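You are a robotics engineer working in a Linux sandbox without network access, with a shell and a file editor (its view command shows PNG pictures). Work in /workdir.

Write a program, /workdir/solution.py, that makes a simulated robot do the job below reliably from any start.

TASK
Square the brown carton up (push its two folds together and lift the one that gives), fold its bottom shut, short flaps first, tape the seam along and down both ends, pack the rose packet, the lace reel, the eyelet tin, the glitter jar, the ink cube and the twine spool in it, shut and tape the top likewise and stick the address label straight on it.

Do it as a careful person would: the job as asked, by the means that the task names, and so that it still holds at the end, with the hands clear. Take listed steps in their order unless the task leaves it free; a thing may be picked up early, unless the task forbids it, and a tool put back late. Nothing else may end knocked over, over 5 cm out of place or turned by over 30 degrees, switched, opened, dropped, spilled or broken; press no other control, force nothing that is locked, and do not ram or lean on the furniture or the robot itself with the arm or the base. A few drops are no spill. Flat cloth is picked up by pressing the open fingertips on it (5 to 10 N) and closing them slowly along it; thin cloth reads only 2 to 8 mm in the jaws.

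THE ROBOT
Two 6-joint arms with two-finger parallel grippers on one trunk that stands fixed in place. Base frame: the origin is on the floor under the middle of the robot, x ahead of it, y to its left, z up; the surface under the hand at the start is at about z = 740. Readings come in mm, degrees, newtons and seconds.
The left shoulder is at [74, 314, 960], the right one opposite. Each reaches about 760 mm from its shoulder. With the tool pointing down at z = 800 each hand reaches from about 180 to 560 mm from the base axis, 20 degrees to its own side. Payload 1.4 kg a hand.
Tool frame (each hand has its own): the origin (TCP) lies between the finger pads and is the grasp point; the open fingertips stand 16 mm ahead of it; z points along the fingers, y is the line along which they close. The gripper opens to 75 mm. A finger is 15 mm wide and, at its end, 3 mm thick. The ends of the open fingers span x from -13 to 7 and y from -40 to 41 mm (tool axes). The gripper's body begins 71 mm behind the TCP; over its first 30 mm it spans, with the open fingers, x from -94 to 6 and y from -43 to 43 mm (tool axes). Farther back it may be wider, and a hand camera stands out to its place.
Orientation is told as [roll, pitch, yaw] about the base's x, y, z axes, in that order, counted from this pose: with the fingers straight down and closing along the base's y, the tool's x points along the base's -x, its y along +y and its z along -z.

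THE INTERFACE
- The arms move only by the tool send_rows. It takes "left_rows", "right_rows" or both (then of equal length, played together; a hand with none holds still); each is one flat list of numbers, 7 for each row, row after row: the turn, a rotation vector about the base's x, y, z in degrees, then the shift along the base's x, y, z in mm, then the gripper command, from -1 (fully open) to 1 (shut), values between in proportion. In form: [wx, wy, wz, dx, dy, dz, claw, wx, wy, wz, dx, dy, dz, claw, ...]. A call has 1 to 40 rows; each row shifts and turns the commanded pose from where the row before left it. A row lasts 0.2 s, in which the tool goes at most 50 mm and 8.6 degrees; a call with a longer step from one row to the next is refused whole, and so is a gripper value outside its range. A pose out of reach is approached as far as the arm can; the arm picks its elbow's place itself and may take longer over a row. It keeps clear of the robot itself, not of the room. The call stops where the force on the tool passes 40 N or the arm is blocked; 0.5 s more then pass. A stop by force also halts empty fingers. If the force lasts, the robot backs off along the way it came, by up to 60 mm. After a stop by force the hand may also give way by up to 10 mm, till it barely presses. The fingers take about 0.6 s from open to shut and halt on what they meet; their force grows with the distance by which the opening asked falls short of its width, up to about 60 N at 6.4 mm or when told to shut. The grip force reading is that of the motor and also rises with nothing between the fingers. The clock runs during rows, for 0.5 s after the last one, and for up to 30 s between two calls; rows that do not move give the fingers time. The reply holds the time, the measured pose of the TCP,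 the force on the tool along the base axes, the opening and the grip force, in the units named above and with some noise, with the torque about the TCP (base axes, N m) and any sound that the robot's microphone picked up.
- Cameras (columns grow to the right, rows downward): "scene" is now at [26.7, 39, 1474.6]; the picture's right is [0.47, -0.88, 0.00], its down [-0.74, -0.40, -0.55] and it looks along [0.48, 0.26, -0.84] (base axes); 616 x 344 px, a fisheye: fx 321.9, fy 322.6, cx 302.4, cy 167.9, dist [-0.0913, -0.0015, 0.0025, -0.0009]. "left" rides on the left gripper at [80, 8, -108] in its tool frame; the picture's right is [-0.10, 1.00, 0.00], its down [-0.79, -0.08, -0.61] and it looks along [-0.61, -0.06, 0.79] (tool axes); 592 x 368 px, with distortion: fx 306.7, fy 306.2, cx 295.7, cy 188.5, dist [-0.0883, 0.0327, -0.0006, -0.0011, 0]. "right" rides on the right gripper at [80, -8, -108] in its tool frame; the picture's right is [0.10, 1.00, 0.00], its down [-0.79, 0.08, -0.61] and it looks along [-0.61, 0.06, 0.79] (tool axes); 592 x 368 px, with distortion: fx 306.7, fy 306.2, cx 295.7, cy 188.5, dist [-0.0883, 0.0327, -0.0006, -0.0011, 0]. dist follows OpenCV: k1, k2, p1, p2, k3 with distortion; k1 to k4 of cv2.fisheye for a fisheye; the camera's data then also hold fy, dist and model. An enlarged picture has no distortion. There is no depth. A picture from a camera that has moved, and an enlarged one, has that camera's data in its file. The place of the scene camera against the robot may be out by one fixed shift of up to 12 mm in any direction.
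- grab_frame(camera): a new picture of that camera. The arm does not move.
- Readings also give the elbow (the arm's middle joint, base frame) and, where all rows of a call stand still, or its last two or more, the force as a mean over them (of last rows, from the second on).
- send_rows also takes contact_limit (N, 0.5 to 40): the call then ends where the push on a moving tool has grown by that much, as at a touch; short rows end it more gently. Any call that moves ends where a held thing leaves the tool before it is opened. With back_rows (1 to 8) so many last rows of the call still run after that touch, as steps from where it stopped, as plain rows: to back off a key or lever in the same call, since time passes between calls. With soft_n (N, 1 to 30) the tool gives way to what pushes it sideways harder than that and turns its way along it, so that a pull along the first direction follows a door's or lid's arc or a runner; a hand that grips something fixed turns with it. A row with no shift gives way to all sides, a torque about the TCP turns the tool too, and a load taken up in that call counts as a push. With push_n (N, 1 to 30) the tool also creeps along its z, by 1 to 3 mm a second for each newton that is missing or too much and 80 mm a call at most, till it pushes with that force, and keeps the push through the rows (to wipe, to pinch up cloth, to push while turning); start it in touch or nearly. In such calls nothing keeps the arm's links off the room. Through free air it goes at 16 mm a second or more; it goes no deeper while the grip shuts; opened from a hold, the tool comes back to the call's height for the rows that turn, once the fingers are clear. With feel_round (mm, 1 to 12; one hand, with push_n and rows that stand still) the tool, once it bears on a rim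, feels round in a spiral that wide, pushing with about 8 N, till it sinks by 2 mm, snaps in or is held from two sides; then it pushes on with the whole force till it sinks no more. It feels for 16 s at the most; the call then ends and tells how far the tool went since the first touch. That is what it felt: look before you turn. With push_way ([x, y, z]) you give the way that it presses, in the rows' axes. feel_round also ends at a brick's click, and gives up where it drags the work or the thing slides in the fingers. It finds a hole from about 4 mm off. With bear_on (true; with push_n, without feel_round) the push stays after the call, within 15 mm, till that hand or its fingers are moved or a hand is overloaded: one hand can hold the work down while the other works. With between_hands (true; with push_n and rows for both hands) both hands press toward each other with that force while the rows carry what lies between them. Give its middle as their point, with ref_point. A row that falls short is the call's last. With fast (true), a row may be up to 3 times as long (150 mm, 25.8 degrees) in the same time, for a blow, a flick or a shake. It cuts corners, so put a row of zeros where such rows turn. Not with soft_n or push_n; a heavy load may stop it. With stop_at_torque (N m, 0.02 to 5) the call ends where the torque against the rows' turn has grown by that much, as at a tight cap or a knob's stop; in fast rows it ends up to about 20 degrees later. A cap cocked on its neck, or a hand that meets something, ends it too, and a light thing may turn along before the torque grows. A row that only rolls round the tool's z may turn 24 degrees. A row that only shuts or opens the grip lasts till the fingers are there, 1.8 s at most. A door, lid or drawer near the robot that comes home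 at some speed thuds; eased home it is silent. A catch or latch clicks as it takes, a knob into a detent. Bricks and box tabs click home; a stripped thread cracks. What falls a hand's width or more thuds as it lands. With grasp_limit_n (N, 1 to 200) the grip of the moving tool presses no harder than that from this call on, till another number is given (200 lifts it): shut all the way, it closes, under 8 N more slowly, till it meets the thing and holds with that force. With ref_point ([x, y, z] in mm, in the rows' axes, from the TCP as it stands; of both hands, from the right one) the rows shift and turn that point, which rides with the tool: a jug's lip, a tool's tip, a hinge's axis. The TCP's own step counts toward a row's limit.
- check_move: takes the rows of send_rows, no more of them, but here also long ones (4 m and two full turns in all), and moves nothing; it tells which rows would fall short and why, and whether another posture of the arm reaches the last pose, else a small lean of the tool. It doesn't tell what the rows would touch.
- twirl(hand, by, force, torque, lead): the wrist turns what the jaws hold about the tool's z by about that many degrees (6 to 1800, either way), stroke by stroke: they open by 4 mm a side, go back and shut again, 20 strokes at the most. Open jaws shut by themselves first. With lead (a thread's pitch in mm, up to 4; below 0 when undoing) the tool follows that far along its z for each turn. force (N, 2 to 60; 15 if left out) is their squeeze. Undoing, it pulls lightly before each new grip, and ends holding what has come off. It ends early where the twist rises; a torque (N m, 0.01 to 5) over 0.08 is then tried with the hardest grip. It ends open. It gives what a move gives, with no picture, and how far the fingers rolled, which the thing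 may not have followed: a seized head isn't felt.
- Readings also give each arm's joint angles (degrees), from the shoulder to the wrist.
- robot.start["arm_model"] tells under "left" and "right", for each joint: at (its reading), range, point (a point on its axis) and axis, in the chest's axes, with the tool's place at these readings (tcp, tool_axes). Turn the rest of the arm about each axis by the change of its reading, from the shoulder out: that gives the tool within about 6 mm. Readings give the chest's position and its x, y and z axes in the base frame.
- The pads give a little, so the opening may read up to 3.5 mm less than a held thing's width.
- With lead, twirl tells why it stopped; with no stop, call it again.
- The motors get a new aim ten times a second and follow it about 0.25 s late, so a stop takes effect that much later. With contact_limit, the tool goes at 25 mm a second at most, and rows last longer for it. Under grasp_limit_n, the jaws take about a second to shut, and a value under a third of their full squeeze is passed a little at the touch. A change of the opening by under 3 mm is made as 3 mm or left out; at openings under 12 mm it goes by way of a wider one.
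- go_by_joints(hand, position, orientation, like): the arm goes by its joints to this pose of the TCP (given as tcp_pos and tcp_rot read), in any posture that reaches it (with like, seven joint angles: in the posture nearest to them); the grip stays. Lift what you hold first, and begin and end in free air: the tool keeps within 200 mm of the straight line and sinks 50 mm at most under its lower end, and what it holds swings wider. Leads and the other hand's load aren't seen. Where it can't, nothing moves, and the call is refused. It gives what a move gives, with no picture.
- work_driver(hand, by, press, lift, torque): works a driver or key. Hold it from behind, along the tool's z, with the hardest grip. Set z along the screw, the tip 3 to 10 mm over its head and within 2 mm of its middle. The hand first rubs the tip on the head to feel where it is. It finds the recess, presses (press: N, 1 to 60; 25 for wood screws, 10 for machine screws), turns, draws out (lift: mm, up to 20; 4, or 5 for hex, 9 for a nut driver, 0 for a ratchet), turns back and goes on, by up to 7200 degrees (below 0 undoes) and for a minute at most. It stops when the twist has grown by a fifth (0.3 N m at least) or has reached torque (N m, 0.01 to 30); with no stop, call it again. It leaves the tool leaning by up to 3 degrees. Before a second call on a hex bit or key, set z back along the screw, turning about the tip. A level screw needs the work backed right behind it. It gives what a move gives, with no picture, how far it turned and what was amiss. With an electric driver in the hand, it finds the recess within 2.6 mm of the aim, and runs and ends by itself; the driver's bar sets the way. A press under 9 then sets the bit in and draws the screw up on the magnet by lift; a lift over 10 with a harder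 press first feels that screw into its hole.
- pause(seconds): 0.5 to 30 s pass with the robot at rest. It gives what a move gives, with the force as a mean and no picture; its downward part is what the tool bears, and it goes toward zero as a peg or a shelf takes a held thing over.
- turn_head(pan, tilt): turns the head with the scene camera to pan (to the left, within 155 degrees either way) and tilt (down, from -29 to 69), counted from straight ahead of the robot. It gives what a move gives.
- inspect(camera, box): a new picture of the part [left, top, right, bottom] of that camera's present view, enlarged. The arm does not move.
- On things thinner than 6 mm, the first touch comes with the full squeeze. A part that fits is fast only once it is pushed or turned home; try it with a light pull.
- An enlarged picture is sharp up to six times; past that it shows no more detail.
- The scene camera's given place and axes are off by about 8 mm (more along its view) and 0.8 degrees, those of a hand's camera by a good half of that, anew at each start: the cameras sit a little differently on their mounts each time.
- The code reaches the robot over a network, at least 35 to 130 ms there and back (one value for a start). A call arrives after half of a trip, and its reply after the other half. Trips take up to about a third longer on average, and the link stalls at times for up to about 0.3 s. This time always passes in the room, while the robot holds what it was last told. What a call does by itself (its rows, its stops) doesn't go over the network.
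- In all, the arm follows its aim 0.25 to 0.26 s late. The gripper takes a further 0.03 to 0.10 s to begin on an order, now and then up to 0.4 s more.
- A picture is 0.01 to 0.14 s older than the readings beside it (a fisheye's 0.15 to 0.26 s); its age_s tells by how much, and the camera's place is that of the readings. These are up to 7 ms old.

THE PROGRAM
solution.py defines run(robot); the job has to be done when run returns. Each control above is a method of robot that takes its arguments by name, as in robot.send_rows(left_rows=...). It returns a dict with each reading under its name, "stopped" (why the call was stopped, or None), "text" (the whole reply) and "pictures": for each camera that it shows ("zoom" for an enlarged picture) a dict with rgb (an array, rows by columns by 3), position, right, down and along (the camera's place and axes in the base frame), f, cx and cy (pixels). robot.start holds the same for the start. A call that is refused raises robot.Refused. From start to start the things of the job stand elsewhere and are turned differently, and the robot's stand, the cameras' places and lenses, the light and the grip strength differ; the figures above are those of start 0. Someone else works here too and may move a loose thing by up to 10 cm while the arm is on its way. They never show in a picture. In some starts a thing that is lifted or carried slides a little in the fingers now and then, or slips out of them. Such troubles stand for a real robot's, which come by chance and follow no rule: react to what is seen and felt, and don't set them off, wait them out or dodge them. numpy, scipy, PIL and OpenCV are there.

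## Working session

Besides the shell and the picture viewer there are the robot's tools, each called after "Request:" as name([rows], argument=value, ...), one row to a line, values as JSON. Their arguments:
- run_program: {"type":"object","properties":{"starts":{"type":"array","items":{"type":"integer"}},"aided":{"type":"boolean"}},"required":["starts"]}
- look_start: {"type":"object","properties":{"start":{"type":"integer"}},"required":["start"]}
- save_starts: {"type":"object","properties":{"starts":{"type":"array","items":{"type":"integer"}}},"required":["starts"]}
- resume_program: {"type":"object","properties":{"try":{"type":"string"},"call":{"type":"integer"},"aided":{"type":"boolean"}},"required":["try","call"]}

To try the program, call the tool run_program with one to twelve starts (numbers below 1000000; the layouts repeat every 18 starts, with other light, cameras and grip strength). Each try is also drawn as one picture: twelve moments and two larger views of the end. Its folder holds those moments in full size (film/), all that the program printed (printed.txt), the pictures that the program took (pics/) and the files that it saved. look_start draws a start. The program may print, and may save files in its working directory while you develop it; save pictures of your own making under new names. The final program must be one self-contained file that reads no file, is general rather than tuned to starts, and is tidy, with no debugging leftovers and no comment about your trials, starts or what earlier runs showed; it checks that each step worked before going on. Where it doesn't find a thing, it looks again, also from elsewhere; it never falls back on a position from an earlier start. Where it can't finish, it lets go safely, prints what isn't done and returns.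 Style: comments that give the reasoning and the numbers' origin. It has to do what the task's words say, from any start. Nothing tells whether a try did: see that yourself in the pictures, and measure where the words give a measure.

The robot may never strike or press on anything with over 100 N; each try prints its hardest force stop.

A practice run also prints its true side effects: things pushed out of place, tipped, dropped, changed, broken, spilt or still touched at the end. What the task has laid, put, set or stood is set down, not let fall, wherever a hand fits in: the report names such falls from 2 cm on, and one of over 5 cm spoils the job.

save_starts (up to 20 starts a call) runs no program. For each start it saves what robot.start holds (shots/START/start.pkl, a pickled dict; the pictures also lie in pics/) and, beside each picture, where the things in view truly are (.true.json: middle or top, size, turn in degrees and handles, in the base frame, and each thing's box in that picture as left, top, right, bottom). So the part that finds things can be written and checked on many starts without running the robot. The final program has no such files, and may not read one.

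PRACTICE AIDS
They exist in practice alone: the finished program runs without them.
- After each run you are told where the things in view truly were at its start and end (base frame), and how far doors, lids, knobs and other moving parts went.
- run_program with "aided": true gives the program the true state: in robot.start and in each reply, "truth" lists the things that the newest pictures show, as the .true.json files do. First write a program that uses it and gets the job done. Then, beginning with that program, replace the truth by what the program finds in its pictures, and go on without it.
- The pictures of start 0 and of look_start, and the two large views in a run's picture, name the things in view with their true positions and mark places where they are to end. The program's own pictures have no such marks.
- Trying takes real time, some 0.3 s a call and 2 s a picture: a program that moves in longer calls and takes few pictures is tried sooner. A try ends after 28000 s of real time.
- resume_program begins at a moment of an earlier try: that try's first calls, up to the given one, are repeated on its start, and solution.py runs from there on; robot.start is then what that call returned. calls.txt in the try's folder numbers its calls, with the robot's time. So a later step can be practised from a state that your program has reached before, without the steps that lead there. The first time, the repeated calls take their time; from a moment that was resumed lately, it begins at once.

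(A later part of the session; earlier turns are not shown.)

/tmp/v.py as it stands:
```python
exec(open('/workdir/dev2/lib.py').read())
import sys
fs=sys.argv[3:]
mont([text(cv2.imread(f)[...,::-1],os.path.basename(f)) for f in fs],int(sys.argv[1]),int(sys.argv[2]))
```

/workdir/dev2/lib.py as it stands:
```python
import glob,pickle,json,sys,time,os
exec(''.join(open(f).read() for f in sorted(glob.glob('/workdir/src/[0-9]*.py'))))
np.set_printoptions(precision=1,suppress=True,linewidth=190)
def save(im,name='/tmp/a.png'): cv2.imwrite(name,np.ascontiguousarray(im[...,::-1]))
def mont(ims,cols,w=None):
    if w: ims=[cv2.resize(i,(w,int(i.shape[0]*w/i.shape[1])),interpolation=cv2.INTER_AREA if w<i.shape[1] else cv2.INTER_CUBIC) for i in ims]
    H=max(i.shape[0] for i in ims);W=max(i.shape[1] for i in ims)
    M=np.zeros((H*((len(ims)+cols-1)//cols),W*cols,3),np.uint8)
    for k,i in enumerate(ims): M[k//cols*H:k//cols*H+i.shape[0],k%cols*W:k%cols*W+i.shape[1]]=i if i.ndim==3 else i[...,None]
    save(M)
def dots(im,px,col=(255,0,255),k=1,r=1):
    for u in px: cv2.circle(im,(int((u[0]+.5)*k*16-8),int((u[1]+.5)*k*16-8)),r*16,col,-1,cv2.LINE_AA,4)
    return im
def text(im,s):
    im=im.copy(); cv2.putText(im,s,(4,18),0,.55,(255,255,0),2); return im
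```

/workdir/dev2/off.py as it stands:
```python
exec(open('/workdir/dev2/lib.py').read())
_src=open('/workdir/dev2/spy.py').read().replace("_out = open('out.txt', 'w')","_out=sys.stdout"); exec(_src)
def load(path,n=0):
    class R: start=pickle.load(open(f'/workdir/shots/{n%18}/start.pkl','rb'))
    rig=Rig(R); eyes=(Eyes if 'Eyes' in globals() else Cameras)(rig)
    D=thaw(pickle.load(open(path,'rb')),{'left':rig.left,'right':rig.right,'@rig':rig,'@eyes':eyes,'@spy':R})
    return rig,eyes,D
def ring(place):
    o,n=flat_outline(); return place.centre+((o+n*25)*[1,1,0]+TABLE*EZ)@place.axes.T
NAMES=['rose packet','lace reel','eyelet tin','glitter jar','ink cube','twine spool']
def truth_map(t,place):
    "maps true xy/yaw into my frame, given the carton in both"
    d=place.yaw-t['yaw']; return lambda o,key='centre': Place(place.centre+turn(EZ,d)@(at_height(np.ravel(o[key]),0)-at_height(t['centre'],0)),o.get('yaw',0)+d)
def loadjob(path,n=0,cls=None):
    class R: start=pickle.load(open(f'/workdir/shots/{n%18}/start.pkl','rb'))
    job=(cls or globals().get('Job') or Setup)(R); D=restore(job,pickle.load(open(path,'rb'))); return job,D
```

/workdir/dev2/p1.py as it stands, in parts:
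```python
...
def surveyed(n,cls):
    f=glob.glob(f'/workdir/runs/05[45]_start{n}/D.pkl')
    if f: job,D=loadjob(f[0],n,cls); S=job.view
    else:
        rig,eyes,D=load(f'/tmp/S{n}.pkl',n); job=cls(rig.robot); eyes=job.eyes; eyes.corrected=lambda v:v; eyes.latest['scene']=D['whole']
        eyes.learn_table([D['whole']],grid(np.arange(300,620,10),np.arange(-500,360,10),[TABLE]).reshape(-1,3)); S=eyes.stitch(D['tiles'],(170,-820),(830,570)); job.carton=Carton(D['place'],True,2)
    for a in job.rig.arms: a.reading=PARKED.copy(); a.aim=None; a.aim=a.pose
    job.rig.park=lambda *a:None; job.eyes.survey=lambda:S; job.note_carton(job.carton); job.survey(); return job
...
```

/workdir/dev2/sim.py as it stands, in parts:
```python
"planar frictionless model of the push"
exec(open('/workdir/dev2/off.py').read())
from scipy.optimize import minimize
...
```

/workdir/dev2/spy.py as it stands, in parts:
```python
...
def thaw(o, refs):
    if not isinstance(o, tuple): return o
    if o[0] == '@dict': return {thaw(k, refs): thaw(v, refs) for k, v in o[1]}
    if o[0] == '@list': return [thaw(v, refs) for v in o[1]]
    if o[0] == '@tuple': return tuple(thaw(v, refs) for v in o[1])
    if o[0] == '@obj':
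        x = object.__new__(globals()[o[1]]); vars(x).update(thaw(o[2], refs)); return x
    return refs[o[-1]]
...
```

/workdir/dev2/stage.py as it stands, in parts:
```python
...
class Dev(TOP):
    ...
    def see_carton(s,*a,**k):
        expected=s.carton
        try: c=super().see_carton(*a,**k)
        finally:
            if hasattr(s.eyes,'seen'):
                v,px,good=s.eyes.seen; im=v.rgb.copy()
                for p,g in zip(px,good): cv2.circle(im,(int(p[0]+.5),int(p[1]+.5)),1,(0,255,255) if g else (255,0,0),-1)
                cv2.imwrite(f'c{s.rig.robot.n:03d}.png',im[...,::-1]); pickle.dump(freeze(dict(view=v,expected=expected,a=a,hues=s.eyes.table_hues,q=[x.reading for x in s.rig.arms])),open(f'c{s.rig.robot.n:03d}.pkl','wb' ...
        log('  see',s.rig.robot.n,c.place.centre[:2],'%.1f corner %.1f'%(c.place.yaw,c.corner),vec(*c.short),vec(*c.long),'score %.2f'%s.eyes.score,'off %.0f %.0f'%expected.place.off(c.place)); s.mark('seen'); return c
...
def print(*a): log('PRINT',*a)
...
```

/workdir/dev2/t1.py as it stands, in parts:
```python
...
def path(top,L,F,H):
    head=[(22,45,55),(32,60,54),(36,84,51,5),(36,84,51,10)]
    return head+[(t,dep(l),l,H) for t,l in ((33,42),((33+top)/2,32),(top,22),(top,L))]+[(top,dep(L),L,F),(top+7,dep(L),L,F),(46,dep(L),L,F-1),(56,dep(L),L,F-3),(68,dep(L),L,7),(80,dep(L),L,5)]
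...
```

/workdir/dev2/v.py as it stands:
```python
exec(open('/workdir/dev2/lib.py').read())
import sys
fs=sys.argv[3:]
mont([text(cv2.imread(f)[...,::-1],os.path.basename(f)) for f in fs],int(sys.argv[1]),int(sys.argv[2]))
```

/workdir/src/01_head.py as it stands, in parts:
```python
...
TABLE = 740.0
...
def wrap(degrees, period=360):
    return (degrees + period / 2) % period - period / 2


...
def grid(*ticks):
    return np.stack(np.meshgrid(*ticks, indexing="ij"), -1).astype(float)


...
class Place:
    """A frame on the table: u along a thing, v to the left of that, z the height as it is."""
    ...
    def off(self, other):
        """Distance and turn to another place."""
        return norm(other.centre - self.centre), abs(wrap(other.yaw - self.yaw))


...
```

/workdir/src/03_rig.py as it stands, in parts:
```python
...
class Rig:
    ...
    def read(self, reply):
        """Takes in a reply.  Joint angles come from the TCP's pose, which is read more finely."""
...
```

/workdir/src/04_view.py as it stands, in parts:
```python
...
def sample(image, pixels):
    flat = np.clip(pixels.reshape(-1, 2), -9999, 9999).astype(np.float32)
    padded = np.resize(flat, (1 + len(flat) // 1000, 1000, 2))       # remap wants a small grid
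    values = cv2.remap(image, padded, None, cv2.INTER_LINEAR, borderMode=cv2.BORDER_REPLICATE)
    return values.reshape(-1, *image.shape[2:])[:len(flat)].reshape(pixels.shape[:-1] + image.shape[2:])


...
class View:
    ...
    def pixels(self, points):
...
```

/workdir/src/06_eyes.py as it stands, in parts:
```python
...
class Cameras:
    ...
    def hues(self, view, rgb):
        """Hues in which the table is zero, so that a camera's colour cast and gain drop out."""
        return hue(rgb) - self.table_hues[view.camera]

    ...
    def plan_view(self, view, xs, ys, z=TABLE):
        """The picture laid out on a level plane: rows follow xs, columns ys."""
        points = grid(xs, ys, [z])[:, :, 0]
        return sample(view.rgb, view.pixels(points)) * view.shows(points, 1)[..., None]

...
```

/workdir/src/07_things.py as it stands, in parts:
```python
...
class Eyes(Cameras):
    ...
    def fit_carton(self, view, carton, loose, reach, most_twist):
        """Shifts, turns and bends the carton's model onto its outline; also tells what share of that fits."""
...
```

```bash
cd /workdir && cat > /tmp/t3.py <<'E'
exec(open('/workdir/dev2/off.py').read())
import glob
for run,k,fs,st in (('081_start3','bottom',['c326','c242'],3),('069_start0',None,None,0)):
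    job,D=loadjob('/workdir/runs/081_start3/k_bottom.pkl',3)
    for f in (fs or [os.path.basename(x)[:-4] for x in sorted(glob.glob(f'/workdir/runs/{run}/c*.pkl'))[-3:]]):
        H=thaw(pickle.load(open(f'/workdir/runs/{run}/{f}.pkl','rb')),{'left':job.left,'right':job.right})
        v=H['view']; c=H['expected']; job.eyes.table_hues=H['hues']
        sh,c=job.eyes.fit_carton(v,c,(),25,10); p=Place(c.place.centre,wrap(c.place.yaw,180))
        print(run,f,sh,c.top)
        for vv in (-60,-30,-20,-10,0,10,20,30,60):
            print(vv,np.round(job.eyes.hues(v,sample(v.rgb,v.pixels(np.array([p(u,vv,c.top) for u in range(-110,111,20)]))))[:,1],2).tolist().__repr__().replace('0000','')[:0],' '.join('%5.2f'%x for x in job.eyes.hues(v,sample(v.rgb,v.pixels(np.array([p(u,vv,c.top) for u in range(-110,111,20)]))))[:,1]))
E
python3 /tmp/t3.py
```

```text
081_start3 c326 0.9101123595505618 929.25
-60   0.18  0.19  0.20  0.17  0.18  0.19  0.18  0.20  0.19  0.19  0.17  0.17
-30   0.17  0.19  0.19  0.19  0.18  0.17  0.19  0.18  0.17  0.17  0.19  0.16
-20   0.58  0.56  0.62  0.64  0.67  0.68  0.69  0.70  0.75  0.67  0.72  0.71
-10   0.57  0.58  0.63  0.62  0.69  0.64  0.68  0.67  0.71  0.68  0.67  0.71
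0   0.59  0.60  0.59  0.65  0.67  0.69  0.67  0.68  0.73  0.68  0.71  0.66
10   0.57  0.56  0.61  0.64  0.67  0.65  0.71  0.69  0.75  0.71  0.73  0.71
20   0.57  0.59  0.62  0.64  0.68  0.67  0.73  0.73  0.76  0.74  0.76  0.73
30   0.17  0.16  0.19  0.19  0.19  0.17  0.19  0.18  0.19  0.18  0.19  0.18
60   0.18  0.18  0.17  0.18  0.18  0.19  0.19  0.18  0.19  0.19  0.18  0.16
081_start3 c242 0.9076923076923077 929.25
-60   0.17  0.18  0.19  0.18  0.42  0.05 -0.03  0.20  0.17  0.20  0.19  0.15
-30   0.17  0.17  0.18  0.18  0.31  0.10  0.25  0.17  0.19  0.18  0.18  0.16
-20   0.18  0.19  0.18  0.18  0.43  0.23  0.24  0.17  0.18  0.18  0.19  0.17
-10   0.19  0.18  0.20  0.18  0.34  0.23  0.23  0.17  0.19  0.18  0.19  0.19
0   0.19  0.19  0.18  0.16  0.20  0.15  0.20  0.18  0.19  0.17  0.18  0.18
10   0.18  0.18  0.20  0.17  0.42  0.17  0.23  0.16  0.18  0.17  0.19  0.16
20   0.19  0.18  0.18  0.18  0.42  0.20  0.17  0.17  0.17  0.19  0.18  0.19
30   0.17  0.19  0.18  0.16  0.34  0.25  0.18  0.15  0.19  0.18  0.17  0.18
60   0.17  0.17  0.17  0.18  0.31  0.25  0.19  0.17  0.17  0.18  0.17  0.19
069_start0 c510 1.0 844.5
-60   0.22  0.22  0.26  0.24  0.21  0.18  0.23  0.25  0.25  0.22  0.25  0.24
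-30   0.12  0.12  0.14  0.11  0.31 -0.80 -0.98 -0.12  0.12  0.13  0.12  0.22
-20   0.07  0.15  0.12  0.12  0.17 -0.82 -0.55 -0.11  0.12  0.13  0.14  0.22
-10   0.11  0.12  0.13  0.03 -0.23 -0.81 -0.94  0.50  0.12  0.12  0.10  0.22
0   0.06  0.14  0.12  0.06 -0.12 -0.86 -0.89 -0.17  0.14  0.09  0.13  0.26
10   0.09  0.10  0.11 -0.26 -0.11 -0.88 -0.16 -0.09  0.07  0.14  0.12  0.22
20   0.09  0.10  0.11 -0.14 -0.13 -0.28 -0.11 -0.09  0.13  0.06  0.10  0.17
30   0.35  0.24  0.24  0.44 -0.30  0.04 -0.12 -0.10  0.48  0.39  0.30  0.23
60   0.23  0.13  0.16  0.17  0.18  0.11  0.11  0.14  0.15  0.19  0.17  0.26
069_start0 c521 0.9900497512437811 844.5
-60   0.18  0.19  0.18  0.20  0.22  0.24  0.25  0.26  0.24  0.23  0.25  0.23
-30   0.18  0.19  0.20  0.18  0.29 -0.79 -0.76 -0.91  0.18  0.16  0.20  0.19
-20   0.19  0.19  0.19  0.17  0.06 -0.82 -0.52 -0.98  0.19  0.18  0.17  0.17
-10   0.20  0.16  0.19  0.18 -0.24 -0.79 -0.70 -0.94  0.20  0.18  0.19  0.17
0   0.17  0.19  0.17  0.19 -0.10 -0.81 -0.81 -0.92  0.18  0.18  0.19  0.18
10   0.17  0.21  0.17  0.18 -0.10 -0.79 -0.22 -0.07  0.16  0.16  0.16  0.16
20   0.16  0.18  0.20  0.17 -0.12 -0.30 -0.09 -0.05  0.18  0.18  0.17  0.16
30   0.18  0.18  0.19  0.18 -0.30  0.15 -0.08 -0.07  0.17  0.15  0.17  0.16
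60   0.17  0.19  0.17  0.16  0.13  0.12  0.08  0.17  0.15  0.16  0.19  0.17
069_start0 c533 0.966183574879227 844.5
-60   0.19  0.18  0.18  0.16 -0.07 -0.08  0.00  0.09  0.20  0.15  0.19  0.19
-30   0.18  0.21  0.16  0.16  0.21  0.42  0.32  0.18  0.18  0.19  0.20  0.18
-20   0.20  0.17  0.20  0.17 -0.86 -0.76 -1.05  0.18  0.19  0.19  0.20  0.17
-10   0.20  0.19  0.19  0.18 -0.85 -0.50 -0.65  0.17  0.17  0.19  0.19  0.18
0   0.19  0.18  0.18  0.19 -0.85 -0.78 -1.00  0.16  0.17  0.20  0.17  0.18
10   0.19  0.19  0.19  0.16 -0.87 -0.60 -0.33  0.17  0.18  0.18  0.18  0.17
20   0.16  0.15  0.18  0.20 -0.82 -0.81 -0.96  0.19  0.19  0.20  0.19  0.17
30   0.19  0.19  0.20  0.19  0.11 -0.17 -0.10  0.17  0.18  0.20  0.16  0.16
60   0.18  0.17  0.17  0.17 -0.17 -0.10  0.19  0.15  0.22  0.19  0.21  0.16
```

```bash
cd /workdir && grep -B3 -A3 "stopped 98\|stopped 106" runs/081_start4/out.txt | cut -c1-220; sed -n '/drag \[ 610/,/stopped 98/p' runs/081_start4/out.txt | cut -c1-200; ls runs/081_start4/pics | sed -n 60,100p | tr '\n' ' '
```

```text
    f 89 r [ 625.1 -167.   776.3] F[-4.9 -3.  -5. ] lag[2.6 0.5 0.4] read[-3.  0.  7.] w30.3
    f 90 r [ 627.7 -166.5  782.7] F[0. 0. 0.] lag[ 0.3  0.7 -3.7] read[-0.  1. -3.] w30.3
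    f 91 r [ 627.7 -166.5  826.7] F[0. 0. 0.] lag[ 1.  -0.2 -3.4] read[ 5.  2. -2.] w30.3
   ! stopped 98 stopped in row 5 (right hand): the force on the tool changed by as much as was asked; the commanded 
  pick rose packet right 35 False 71.7 score 0.71 102
   ! stopped 106 stopped in row 5 (right hand): the force on the tool changed by as much as was asked; the commanded 
  pick rose packet right 35 False 71.7 score 0.71 110
   ! stopped 115 stopped in row 4 (right hand): the force on the tool changed by as much as was asked; the commanded 
  pick rose packet right 35 False 71.7 score 0.71 119
  drag [ 610. -107.] 86.1 [ 620.  -165.5] 19.5 (((0, 0, 774.0), np.float64(-36.26026451526424), 40), 30, 5)
    f 81 r [ 613.5 -102.9  786.5] F[0. 0. 0.] lag[-0.2 -1.3  1.3] read[1. 0. 2.] w30.3
    f 82 r [ 613.5 -102.9  786.5] F[0. 0. 0.] lag[-0.4 -0.5 -0.7] read[-3.  0. -0.] w30.3
    f 83 r [ 613.5 -102.9  776.5] F[ 0.  0. -3.] lag[-1.4 -0.1 -0.2] read[1. 0. 6.] w30.3
    f 84 r [ 612.1 -103.   776.3] F[ 0.  0. -5.] lag[0.2 0.1 0. ] read[0. 0. 7.] w30.3
    f 85 r [ 625.1 -167.   776.3] F[ 0.4 -2.  -5. ] lag[3.  2.3 0.7] read[-3.  1.  4.] w30.3
    f 86 r [ 625.1 -167.   776.3] F[-0.7 -2.6 -5. ] lag[3.4 1.2 1. ] read[1. 1. 6.] w30.3
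    f 87 r [ 625.1 -167.   776.3] F[-2.  -2.8 -5. ] lag[3.8 1.1 1.2] read[-4.  1.  5.] w30.3
    f 88 r [ 625.1 -167.   776.3] F[-3.5 -3.  -5. ] lag[3.5 0.6 1.1] read[0. 1. 6.] w30.3
    f 89 r [ 625.1 -167.   776.3] F[-4.9 -3.  -5. ] lag[2.6 0.5 0.4] read[-3.  0.  7.] w30.3
    f 90 r [ 627.7 -166.5  782.7] F[0. 0. 0.] lag[ 0.3  0.7 -3.7] read[-0.  1. -3.] w30.3
    f 91 r [ 627.7 -166.5  826.7] F[0. 0. 0.] lag[ 1.  -0.2 -3.4] read[ 5.  2. -2.] w30.3
   ! stopped 98 stopped in row 5 (right hand): the force on the tool changed by as much as was asked; the commanded 
069_right.png 072_right.json 072_right.png 074_right.json 074_right.png 077_right.json 077_right.png 079_right.json 079_right.png 082_right.json 082_right.png 085_right.json 085_right.png 088_scene.json 088_scene.png 090_zoom.json 090_zoom.png 091_zoom.json 091_zoom.png 092_zoom.json 092_zoom.png 093_zoom.json 093_zoom.png 094_zoom.json 094_zoom.png 095_zoom.json 095_zoom.png 096_zoom.json 096_zoom.png 097_zoom.json 097_zoom.png 100_right.json 100_right.png 115_zoom.json 115_zoom.png 117_right.json 117_right.png 125_zoom.json 125_zoom.png 128_right.json 128_right.png 
```

```bash
cd /workdir && python3 dev2/v.py 2 616 runs/081_start4/pics/088_scene.png runs/081_start4/pics/100_right.png runs/081_start4/pics/115_zoom.png runs/081_start4/pics/117_right.png runs/081_start4/pics/125_zoom.png runs/081_start4/m298_trouble.png
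```

```text
(no output)
```

View /tmp/a.png

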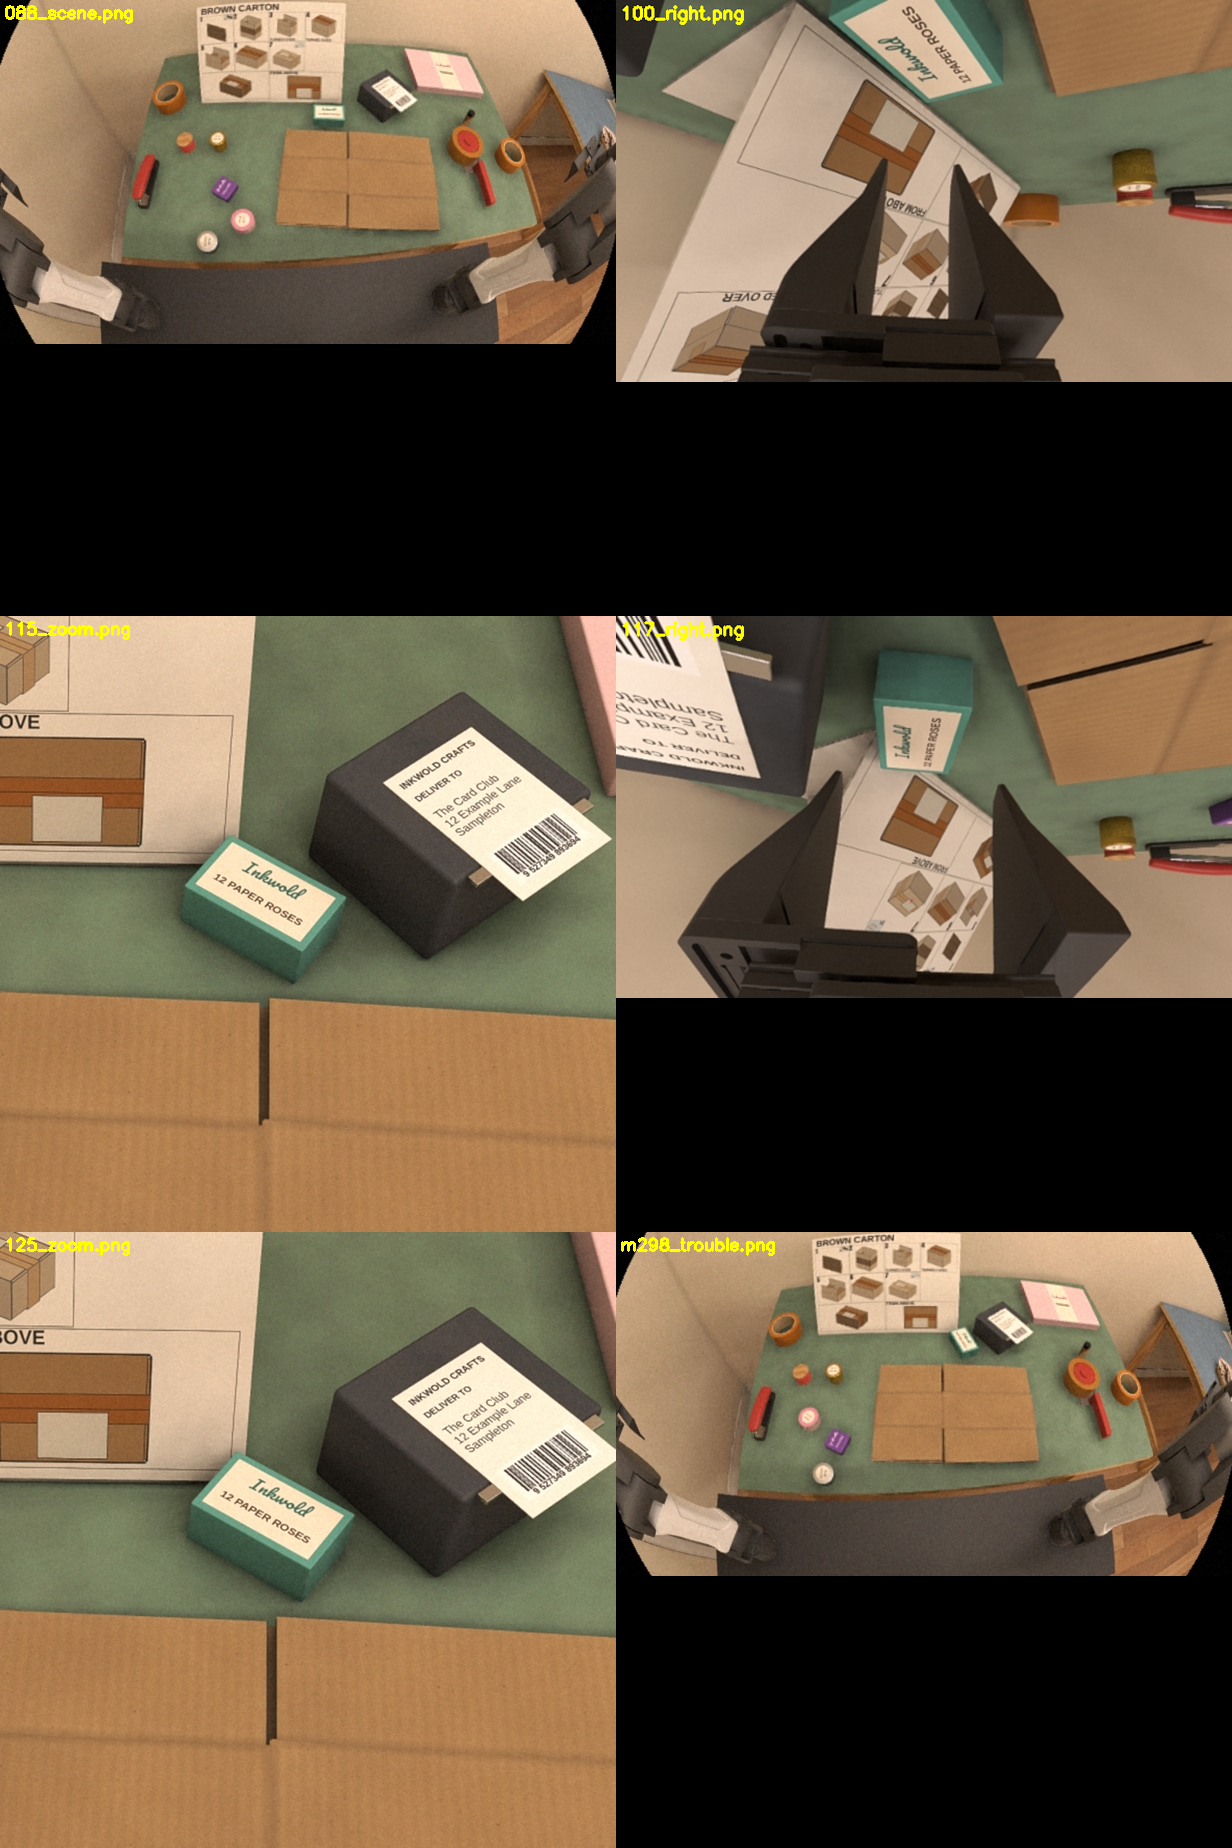

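```bash
cd /workdir && cat > /tmp/t4.py <<'E'
import json,glob,numpy as np
for s in range(18):
    T={}
    for f in glob.glob(f'/workdir/shots/{s}/pics/*.true.json'):
        d=json.load(open(f)); d=d if isinstance(d,list) else d.get('things',d)
        for t in d: T[t['name']]=t
    def f(n):
        t=T.get(n)
        return '      ?       ' if not t else '%4d,%4d,%4d'%(*t['centre'][:2],(t['yaw']+90)%180-90)
    print('%2d'%s,' | '.join(f(n) for n in ['brown carton','rose packet','lace reel','eyelet tin','glitter jar','ink cube','twine spool','address label']))
E
python3 /tmp/t4.py; ls dev2; ls runs/*/k_find.pkl
```

```text
 0  405,  35, -90 |  387, 220,  75 |  267, 219,  16 |  332, 386,  11 |  620, 325,  45 |  603, 218, -71 |  607, 117,  40 |  640,-180, -90
 1  454,   7, -78 |  617, 363, -46 |  335, 168, -90 |  420, 217,  70 |  414, 353,  -8 |  559, 221,  86 |  633, 150,  25 |  711,-242,  69
 2  441, -62, -87 |  486, 156,  49 |  329, 250,  83 |  395, 327,  15 |  681,  59,  84 |  653, 267, -26 |  568, 335,  38 |       ?       
 3  482, -10, -78 |  644, 306,  12 |  320, 154,  75 |  519, 340,   3 |  536, 244, -78 |  324, 275, -83 |  406, 250, -80 |  724,-234, -86
 4  413, -99,  82 |  594,-120,  85 |  300, 111,  -5 |  248, 195,  -3 |  523, 183,  83 |  386, 158, -32 |  528, 278, -63 |  626,-309, -55
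 5  382, -89,  83 |  446, 140,  75 |  260, 131, -15 |  345, 174, -71 |  508, 296,  64 |  610,  64, -46 |  527, 140,  74 |  630,-285, -85
 6  355,-115, -90 |  360, 100,  -6 |  234,  88,  13 |  489, 259, -52 |  280, 270,  75 |  384, 209, -11 |  565,   8, -73 |  590,-330, -90
 7  348,  33,  77 |  570, 246, -58 |  231, 281, -46 |  449, 249,  56 |  577,  42, -78 |  542, -88,  85 |  353, 227, -82 |  575,-297, -73
 8       ?        |  439,  13,  17 |  314,  35, -26 |  280, 141, -42 |  381, 131,  12 |  624,-254, -67 |  541,  -8, -46 |  657,-388,  76
 9  393,-145, -90 |  450, 200, -73 |  480,  57, -19 |  279, 167, -11 |  306, 280, -44 |  634,-133,  -1 |  589, -19, -25 |  603,-312, -77
10  432,-135,  69 |  452,  77, -31 |  282,  84,   2 |  553, 292,  52 |  267, 237,  20 |  574,  18, -60 |  547, 154, -22 |  695,-306,  63
11  443,  57,  77 |  652, 161,  89 |  484, 319,  60 |  329, 282,  13 |  486, 235, -70 |  664,  12, -17 |  613, 270, -22 |  748,-164, -88
12  477, -98, -77 |  469, 298,  28 |  269,  55,  64 |  377, 127, -68 |  623, 184,   4 |  506, 111,  66 |  322, 236, -40 |  739,-254, -90
13  344, -85, -64 |  613,  82, -14 |  480, 117,  88 |  324, 312,   0 |  335, 172,  80 |  404, 299,  85 |  460, 210, -22 |  653,-276,  87
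14  505,-165, -90 |  646,  40, -30 |  485, 186, -78 |  664, 211,  -4 |  377, 236,   6 |  691,-208,  -6 |  433,  -5,   9 |  740,-380, -90
15  455, -65, -90 |  633, 302,  84 |  309, 333,  30 |  344, 213,  -8 |  481, 277, -14 |  659,  15,  34 |  413, 309, -90 |  690,-280, -90
16  455, -15, -90 |  323, 338,  29 |  474, 312, -40 |  573, 200,  61 |  646, 329, -16 |  642,  25,  23 |  317, 253,  69 |  690,-230, -90
17  286, -82, -80 |  342, 130,   4 |  289, 284,  25 |  235, 154, -45 |  385, 227,   5 |  557, 225, -18 |  555, 132, -84 |  570,-327,  82
10_flat_before_ledge.py.txt
10_flat_ledge.py.txt
c1.py
c2.py
c3.py
c4.py
c5.py
c6.py
c7.py
c8.py
e.py
ed.py
lay.py
lg
lib.py
mk.py
mk.sh
off.py
p1.py
s1.py
s2.py
sim.py
spy.py
stage.py
sv.py
t1.py
t2.py
t3.py
v.py
runs/073_start1/k_find.pkl
runs/073_start7/k_find.pkl
runs/074_start1/k_find.pkl
runs/074_start7/k_find.pkl
runs/075_start1/k_find.pkl
runs/075_start7/k_find.pkl
runs/080_start1/k_find.pkl
runs/080_start2/k_find.pkl
runs/081_start3/k_find.pkl
runs/081_start4/k_find.pkl
```

```bash
cd /workdir && cat dev2/sim.py dev2/lay.py | cut -c1-220; ls /workdir/dev2/*.pkl /workdir/dev/*.pkl 2>/dev/null | head; ls runs | tr '\n' ' ' | tail -c 900
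```

```text
"planar frictionless model of the push"
exec(open('/workdir/dev2/off.py').read())
from scipy.optimize import minimize
job,D=loadjob(f'/workdir/runs/075_start1/k_room.pkl',1); P=job.carton.place; arm=job.right
def wrenchC(aim):
    q=arm.solve(aim.tip,aim.axes)[0]; tip,_,pts,piv=arm.chain(q); J=np.c_[np.cross(piv,tip-pts)@P.u,np.cross(piv,tip-pts)@EZ,piv@P.v]   # mm,mm,rad
    return J.T@(J*np.radians(GIVE)[:,None])/1000
WAIT=[4]; R=2.0
def simulate(stages,err=(0,0,0),Ty=95,k=800,mu=0,verbose=True):
    th,ph,st=np.radians(4.8),np.radians(4),np.radians(1); d=np.zeros(3); prev=job.under_fold(P,16,22,52); out=[]
    for s in stages:
        nxt=job.under_fold(P,*s)
        for a in np.linspace(0,1,9)[1:]:
            aim=prev.toward(nxt,a); C=wrenchC(aim)+np.diag([1e-3,.2,1e-7]); K=np.linalg.inv(C); L=np.linalg.cholesky(C)
            w=vec(aim.force@P.u,aim.force[2],1000*aim.torque@P.v); lam=np.arctan2(-aim.axes[:,2]@P.u,-aim.axes[2,2])
            p0=vec((aim.tip-P(-120,0,0))@P.u,aim.tip[2]-TABLE-3.5,lam)+vec(err[0],err[1],np.radians(err[2])); cmd=p0+C@w
            th0=th
            def geo(x):
                th,ph=x[0]/100,x[1]/100; h=cmd+L@x[2:]; e=lambda a:vec(np.cos(a),np.sin(a))
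                B=240*e(ph); Cc=B+170*e(ph+th); z=vec(-np.sin(h[2]),-np.cos(h[2])); y=vec(-np.cos(h[2]),np.sin(h[2]))
                lo=h[:2]-37.5*y; up=h[:2]+39*y; dep=(lo-Cc)@z; pen=[]
                pen.append(R-(Cc-lo)@y if dep>0 else R-np.linalg.norm(Cc-lo))
                pen.append(R-(lo-B)@vec(np.sin(ph+th),-np.cos(ph+th)) if dep>0 else 0); pen.append(dep+3.5-87); pen.append(3.5-(up-Cc)@vec(-np.sin(ph),np.cos(ph))); pen.append(-240*ph)
                return th,ph,h,Cc,dep,np.maximum(pen,0)
            def E(x):
                th,ph,h,Cc,dep,pen=geo(x); dl=th-st; ce=.5*k*dl**2+Ty*np.sqrt((th-th0)**2+1e-5)
                return ce+1.1*Cc[1]/2+.5*x[2:]@x[2:]+.5*30*pen@pen
            x=minimize(E,np.r_[th*100,ph*100,d],method='BFGS',options=dict(gtol=1e-3)).x; d=x[2:]; th,ph,h,Cc,dep,pen=geo(x); st=st+(max(.5*th,st)-st)*(.03 if len(out)!=WAIT[0] else .4)
        prev=nxt; out.append((round(np.degrees(th)),round(np.degrees(ph)),dep))
        if verbose: print(s,'th %.1f ph %.1f depth %.0f lag'%(np.degrees(th),np.degrees(ph),dep),(h-p0)*(-1,1,57.3),'contacts',30*pen)
    return out
if __name__=='__main__':
    head=[(22,45,55),(30,60,55),(32,84,54,4),(32,84,54,9)]
    simulate(head+[(35,50,42,5),(37,29,30,6),(40,14,20,6),(50,14,20,5),(62,14,20,4)])
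    new=head+[(30,68,45,2),(30,46,35,2),(30,29,25,4),(30,14,14,12),(38,14,14,11),(48,14,14,8),(60,13,14,6),(75,12,14,4),(90,11,14,3)]
    print(); simulate(new)
    for err in ((5,0,0),(-5,0,0),(0,4,0),(0,-4,0),(0,0,3),(0,0,-3),(-5,4,3),(5,-4,-3)): print(err,simulate(new,err,verbose=False)[3:])
exec(open('/workdir/dev2/lib.py').read())
def layout(n):
    T={}
    for f in sorted(glob.glob(f'/workdir/shots/{n}/pics/*.true.json')):
        for t in json.load(open(f))['things']: T[t['name']]=t
    return T
if __name__=='__main__':
    ims=[]
    for n in range(18):
        T=layout(n); im=np.full((230,420,3),255,np.uint8); k=.33
        P=lambda p:(int(200-p[1]*k),int(280-p[0]*k))
        for x in range(200,900,100): cv2.line(im,P((x,700)),P((x,-800)),(225,)*3)
        for y in range(-600,601,200): cv2.line(im,P((100,y)),P((900,y)),(225,)*3)
        cv2.line(im,P((100,0)),P((900,0)),(170,)*3); cv2.line(im,P((400,700)),P((400,-800)),(170,)*3)
        for name,t in T.items():
            if name=='brown carton':
                p=Place(vec(*t['centre']),t['yaw']); cv2.polylines(im,[np.array([P(p(u,v,0)) for u,v in((-120,-137),(290,-137),(290,137),(-120,137))])],True,(150,90,0),2)
            elif name.startswith('brown'): continue
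            elif 'size' in t and 'centre' in t:
                p=Place(vec(*t['centre']),t['yaw']); a,b=t['size'][0]/2,t['size'][1]/2
                cv2.polylines(im,[np.array([P(p(u,v,0)) for u,v in((-a,-b),(a,-b),(a,b),(-a,b))])],True,(0,0,200),1); cv2.putText(im,name.split()[-1][:2],P(p(-8,20,0)),0,.35,(200,0,0))
            elif 'centre' in t: cv2.circle(im,P(t['centre']),8,(200,0,0),2)
        cv2.putText(im,str(n),(4,18),0,.6,(0,0,0),2); cv2.rectangle(im,(0,0),(419,229),(0,0,0)); ims.append(im)
    mont(ims,4)
    print(sorted({k for n in range(18) for k in layout(n)}))
tart0 018_start0 019_start0 020_start0 021_start0 022_start0 023_start0 024_start0 025_start0 026_start0 027_start0 028_start0 029_start0 030_start0 031_start0 032_start0 033_start0 034_start0 035_start0 036_start0 037_start0 038_start0 039_start0 040_start0 041_start0 042_start0 043_start0 044_start0 045_start0 046_start0 047_start0 048_start0 049_start0 050_start0 051_start0 051_start1 051_start14 051_start17 051_start4 051_start8 052_start0 052_start4 053_start0 053_start4 054_start11 054_start8 055_start0 055_start4 056_start0 057_start0 058_start0 059_start0 060_start0 061_start0 062_start0 063_start0 064_start0 065_start0 066_start0 067_start0 068_start0 069_start0 070_start0 071_start0 072_start0 073_start1 073_start7 074_start1 074_start7 075_start1 075_start7 076_start7 077_start7 078_start7 079_start7 080_start1 080_start2 081_start3 081_start4 082_start3 083_start3 084_start3 
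```

```bash
cd /workdir && cat dev2/p1.py | cut -c1-240; cat dev2/lib.py | cut -c1-200; nproc
```

```text
exec(open('/workdir/dev2/off.py').read())
def surveyed(n,cls):
    f=glob.glob(f'/workdir/runs/05[45]_start{n}/D.pkl')
    if f: job,D=loadjob(f[0],n,cls); S=job.view
    else:
        rig,eyes,D=load(f'/tmp/S{n}.pkl',n); job=cls(rig.robot); eyes=job.eyes; eyes.corrected=lambda v:v; eyes.latest['scene']=D['whole']
        eyes.learn_table([D['whole']],grid(np.arange(300,620,10),np.arange(-500,360,10),[TABLE]).reshape(-1,3)); S=eyes.stitch(D['tiles'],(170,-820),(830,570)); job.carton=Carton(D['place'],True,2)
    for a in job.rig.arms: a.reading=PARKED.copy(); a.aim=None; a.aim=a.pose
    job.rig.park=lambda *a:None; job.eyes.survey=lambda:S; job.note_carton(job.carton); job.survey(); return job
class Fake(Squaring):
    def pick(s,g): s.ev.append('%s:%s%d'%(g.thing.name[-3:],g.arm.name[0],g.pitch)); return True
    def put(s,g,p): s.note(g.thing,p)
    def still_there(s,*a): return True
    def look_for(s,t): pass
    def drag(s,arm,a,b,plan,o,f):
        s.ev.append('DRAG%s%d(%.0f,%.0f)'%(arm.name[0],plan[2],*a.off(b)))
        if o>50: s.note_carton(s.carton.but(place=b))
    def see_flat_carton(s): return s.carton.place
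def draw(job):
    k=2.2; xs,ys=np.arange(800,150,-k),np.arange(600,-500,-k); im=job.eyes.plan_view(job.view,xs,ys).copy(); P=lambda p:(int((600-p[1])/k),int((800-p[0])/k))
    def box(b,c): cv2.polylines(im,[np.array([P(b.centre+b.axes@(b.half*(a,d,0))) for a,d in((-1,-1),(1,-1),(1,1),(-1,1))])],True,c,1)
    for b in job.keep_out()[4:]: box(b,(255,0,0))
    for t in job.items:
        for b in t.blocks(): box(b,(0,0,255))
        cv2.putText(im,t.name[-3:],P(t.place.centre+[0,25,0]),0,.4,(255,255,255))
    return im
if __name__=='__main__':
    ims=[]
    for n in map(int,sys.argv[1:]):
        job=surveyed(n,Fake); job.ev=[]; job.rig.travel=lambda *a:None; t=time.time()
        try: job.make_room()
        except Trouble as e: job.ev.append(str(e))
        later=[(i.name[-3:],[g.pitch for g in job.grasps(job.left,i,i.place)][:1]) for i in job.items]
        print(n,job.flat_place.centre[:2],job.work[1].round(),' '.join(job.ev),'%.0fs'%(time.time()-t),' '.join(f'{a}{b}' for a,b in later),flush=True); ims.append(text(draw(job),str(n)))
    mont(ims,3)
import glob,pickle,json,sys,time,os
exec(''.join(open(f).read() for f in sorted(glob.glob('/workdir/src/[0-9]*.py'))))
np.set_printoptions(precision=1,suppress=True,linewidth=190)
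def save(im,name='/tmp/a.png'): cv2.imwrite(name,np.ascontiguousarray(im[...,::-1]))
def mont(ims,cols,w=None):
    if w: ims=[cv2.resize(i,(w,int(i.shape[0]*w/i.shape[1])),interpolation=cv2.INTER_AREA if w<i.shape[1] else cv2.INTER_CUBIC) for i in ims]
    H=max(i.shape[0] for i in ims);W=max(i.shape[1] for i in ims)
    M=np.zeros((H*((len(ims)+cols-1)//cols),W*cols,3),np.uint8)
    for k,i in enumerate(ims): M[k//cols*H:k//cols*H+i.shape[0],k%cols*W:k%cols*W+i.shape[1]]=i if i.ndim==3 else i[...,None]
    save(M)
def dots(im,px,col=(255,0,255),k=1,r=1):
    for u in px: cv2.circle(im,(int((u[0]+.5)*k*16-8),int((u[1]+.5)*k*16-8)),r*16,col,-1,cv2.LINE_AA,4)
    return im
def text(im,s):
    im=im.copy(); cv2.putText(im,s,(4,18),0,.55,(255,255,0),2); return im
2
```

```bash
cd /workdir && ls /tmp/S*.pkl | tr '\n' ' '; mkdir -p dev2/S && cp /tmp/S*.pkl dev2/S/; (timeout 550 python3 dev2/p1.py 0 1 2 3 4 5 6 7 8 > /tmp/o1.txt 2>&1; cp /tmp/a.png /tmp/b1.png) & sleep 1; sed 's#/tmp/a.png#/tmp/b2.png#' dev2/lib.py > /dev/null; timeout 550 python3 dev2/p1.py 9 10 11 12 13 14 15 16 17 > /tmp/o2.txt 2>&1; cp /tmp/a.png /tmp/b2.png; wait; cat /tmp/o1.txt /tmp/o2.txt
```

```text
/tmp/S0.pkl /tmp/S1.pkl /tmp/S14.pkl /tmp/S17.pkl /tmp/S4.pkl 0 [402.  30.] -10.0 ool:l30 ket:l0 2s ket[0] eel[0] tin[0] ube[25] jar[25] ool[0]
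1 [418. -10.] -45.0 tin:l0 DRAGr20(44,12) 2s ket[25] eel[0] tin[0] ube[10] jar[0] ool[30]
Traceback (most recent call last):
  File "/workdir/dev2/p1.py", line 30, in <module>
    job=surveyed(n,Fake); job.ev=[]; job.rig.travel=lambda *a:None; t=time.time()
  File "/workdir/dev2/p1.py", line 6, in surveyed
    rig,eyes,D=load(f'/tmp/S{n}.pkl',n); job=cls(rig.robot); eyes=job.eyes; eyes.corrected=lambda v:v; eyes.latest['scene']=D['whole']
               ~~~~^^^^^^^^^^^^^^^^^^^^
  File "<string>", line 6, in load
FileNotFoundError: [Errno 2] No such file or directory: '/tmp/S2.pkl'
Traceback (most recent call last):
  File "/workdir/dev2/p1.py", line 30, in <module>
    job=surveyed(n,Fake); job.ev=[]; job.rig.travel=lambda *a:None; t=time.time()
  File "/workdir/dev2/p1.py", line 6, in surveyed
    rig,eyes,D=load(f'/tmp/S{n}.pkl',n); job=cls(rig.robot); eyes=job.eyes; eyes.corrected=lambda v:v; eyes.latest['scene']=D['whole']
               ~~~~^^^^^^^^^^^^^^^^^^^^
  File "<string>", line 6, in load
FileNotFoundError: [Errno 2] No such file or directory: '/tmp/S9.pkl'
```

```bash
cd /workdir && cat > /tmp/t5.py <<'E'
exec(open('/workdir/dev2/p1.py').read().split('if __name__')[0].replace('/tmp/S','/workdir/dev2/S/S'))
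ims=[]
for n in (0,1,4,8,11,14,17):
    job=surveyed(n,Fake); T=job.rig.terrain
    k=2; xs,ys=np.arange(860,150,-k),np.arange(500,-600,-k); im=job.eyes.plan_view(job.view,xs,ys).copy()
    d=T.read(T.to_others,grid(xs,ys,[0])[:,:,0]); im[np.abs(d)<1.2]=(255,0,255)
    col=T.read(T.to_others,grid(np.arange(500,860,2),[-20,20,60],[0])[:,:,0]); 
    print(n,T.near_edge,[500+2*int(np.argmax(col[:,j]<0)) for j in range(3)],job.label.place.centre,job.label.place.yaw)
    P=lambda p:(int((500-p[1])/k),int((860-p[0])/k)); f=Place(job.label.place.centre,wrap(job.label.place.yaw,180))
    pts=np.array([f(u,v,TABLE+z) for z in (0,72) for u,v in ((-38,-64),(88,-64),(88,64),(-38,64))]); e=job.view.position; pts=e+(pts-e)*((e[2]-TABLE)/(e[2]-pts[:,2]))[:,None]
    for q in (pts[:4],pts[4:]): cv2.polylines(im,[np.array([P(p) for p in q])],True,(0,255,255),1)
    ims.append(text(im,str(n)))
mont(ims,3)
E
python3 /tmp/t5.py
```

```text
0 200.0 [684, 688, 688] [ 637. -187.    0.] -0.6714791849042248
1 256.0 [740, 740, 740] [ 717. -237.    0.] 159.89963024871471
4 212.0 [680, 684, 688] [ 645.5 -295.     0. ] 35.61759154709366Traceback (most recent call last):
  File "/tmp/t5.py", line 4, in <module>
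    job=surveyed(n,Fake); T=job.rig.terrain
  File "<string>", line 9, in surveyed
  File "<string>", line 1304, in survey
  File "<string>", line 1142, in find
  File "<string>", line 1116, in match
AttributeError: 'View' object has no attribute 'arm'
```

View /tmp/a.png

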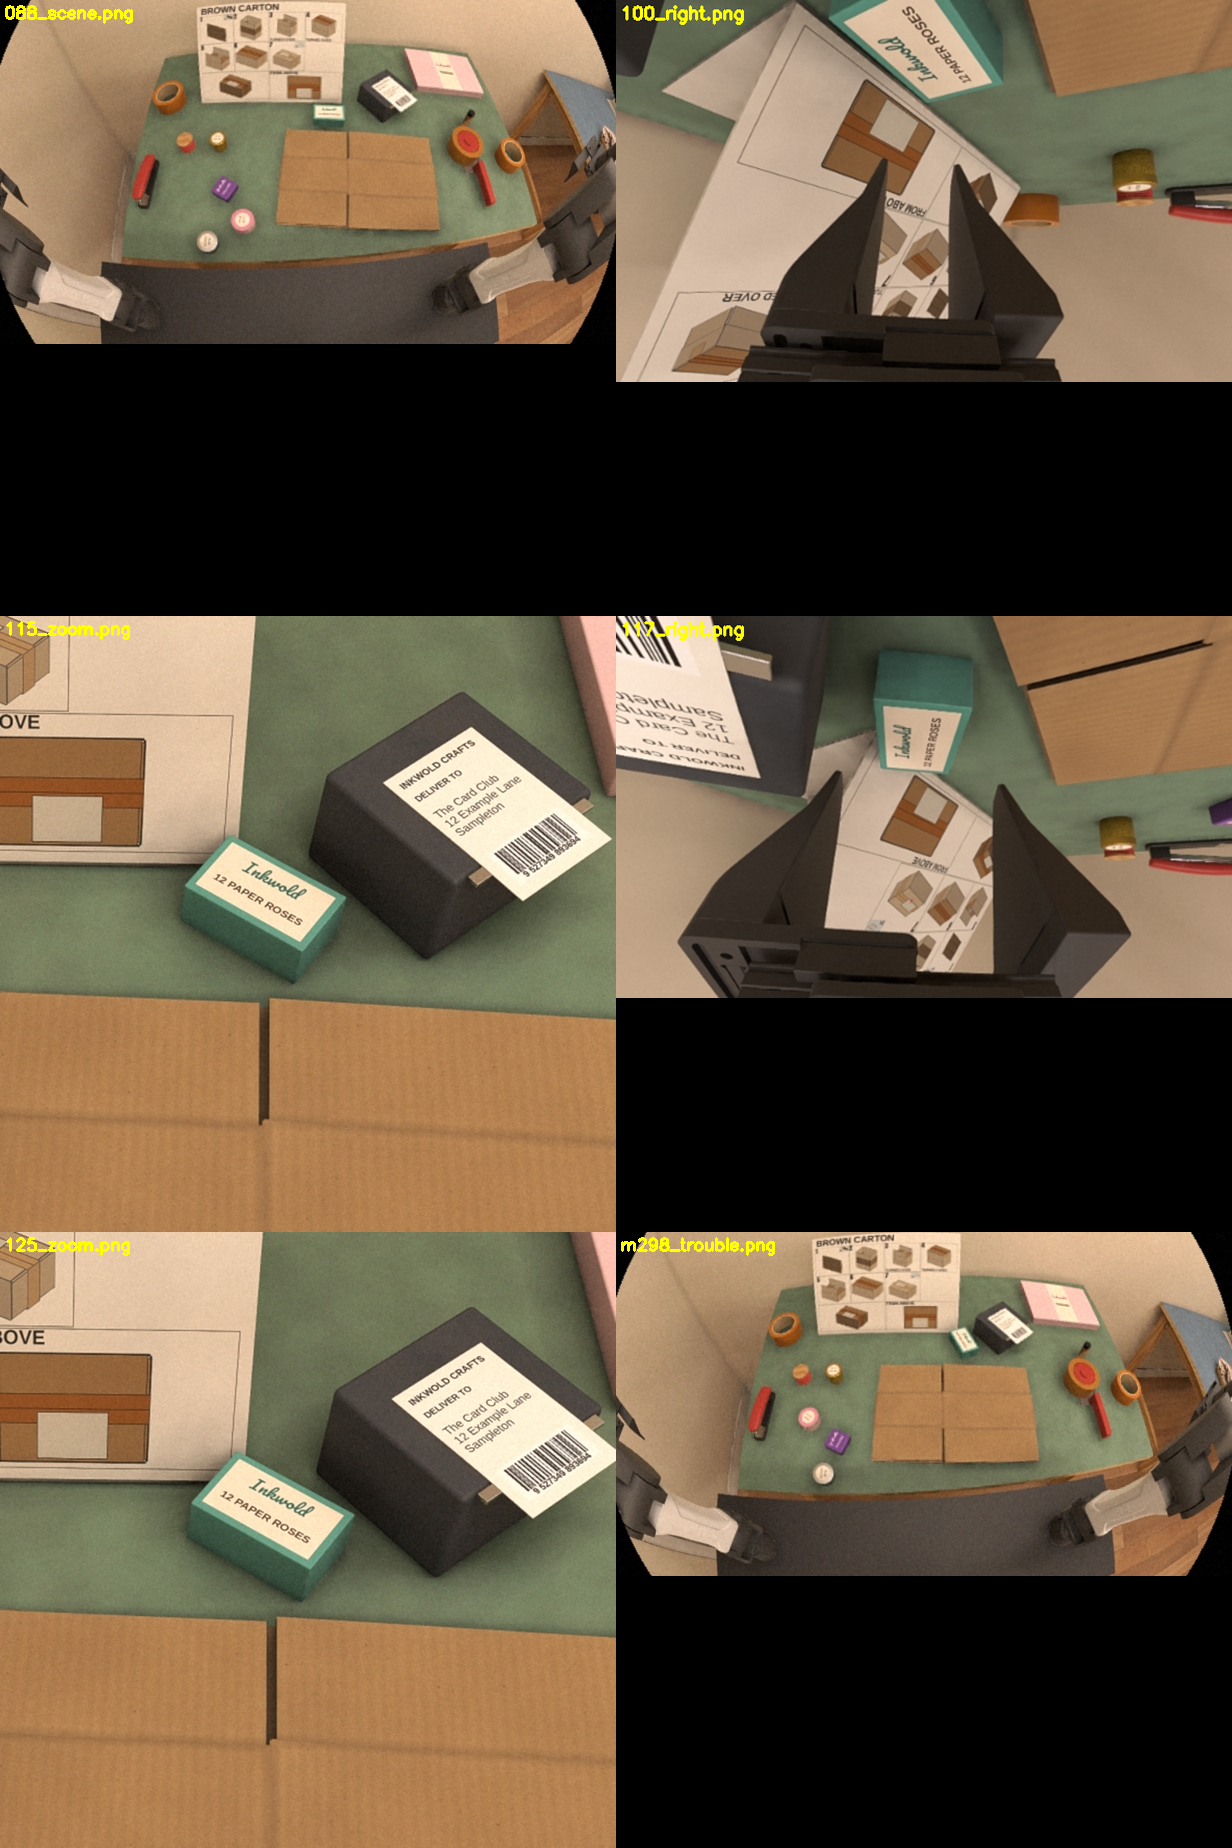

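```bash
cd /workdir && sed -i 's/job,D=loadjob(f\[0\],n,cls); S=job.view/job,D=loadjob(f[0],n,cls); S=job.view; S.arm=None/; s#/tmp/S#/workdir/dev2/S/S#' dev2/p1.py && sed -i 's/for n in (0,1,4,8,11,14,17)/for n in (1,4,8,11,14,17)/' /tmp/t5.py && python3 /tmp/t5.py
```

```text
1 256.0 [740, 740, 740] [ 717. -237.    0.] 159.89963024871471
4 212.0 [680, 684, 688] [ 645.5 -295.     0. ] 35.61759154709366
8 200.0 [688, 692, 692] [ 659.5 -381.5    0. ] 166.41005886756872
11 252.0 [760, 752, 748] [ 752.  -154.5    0. ] 2.91947471697489
14 300.0 [784, 784, 784] [ 742. -372.    0.] 0.6714791849042248
17 176.0 [660, 664, 664] [ 573.  -320.5    0. ] 172.2490083015185
```

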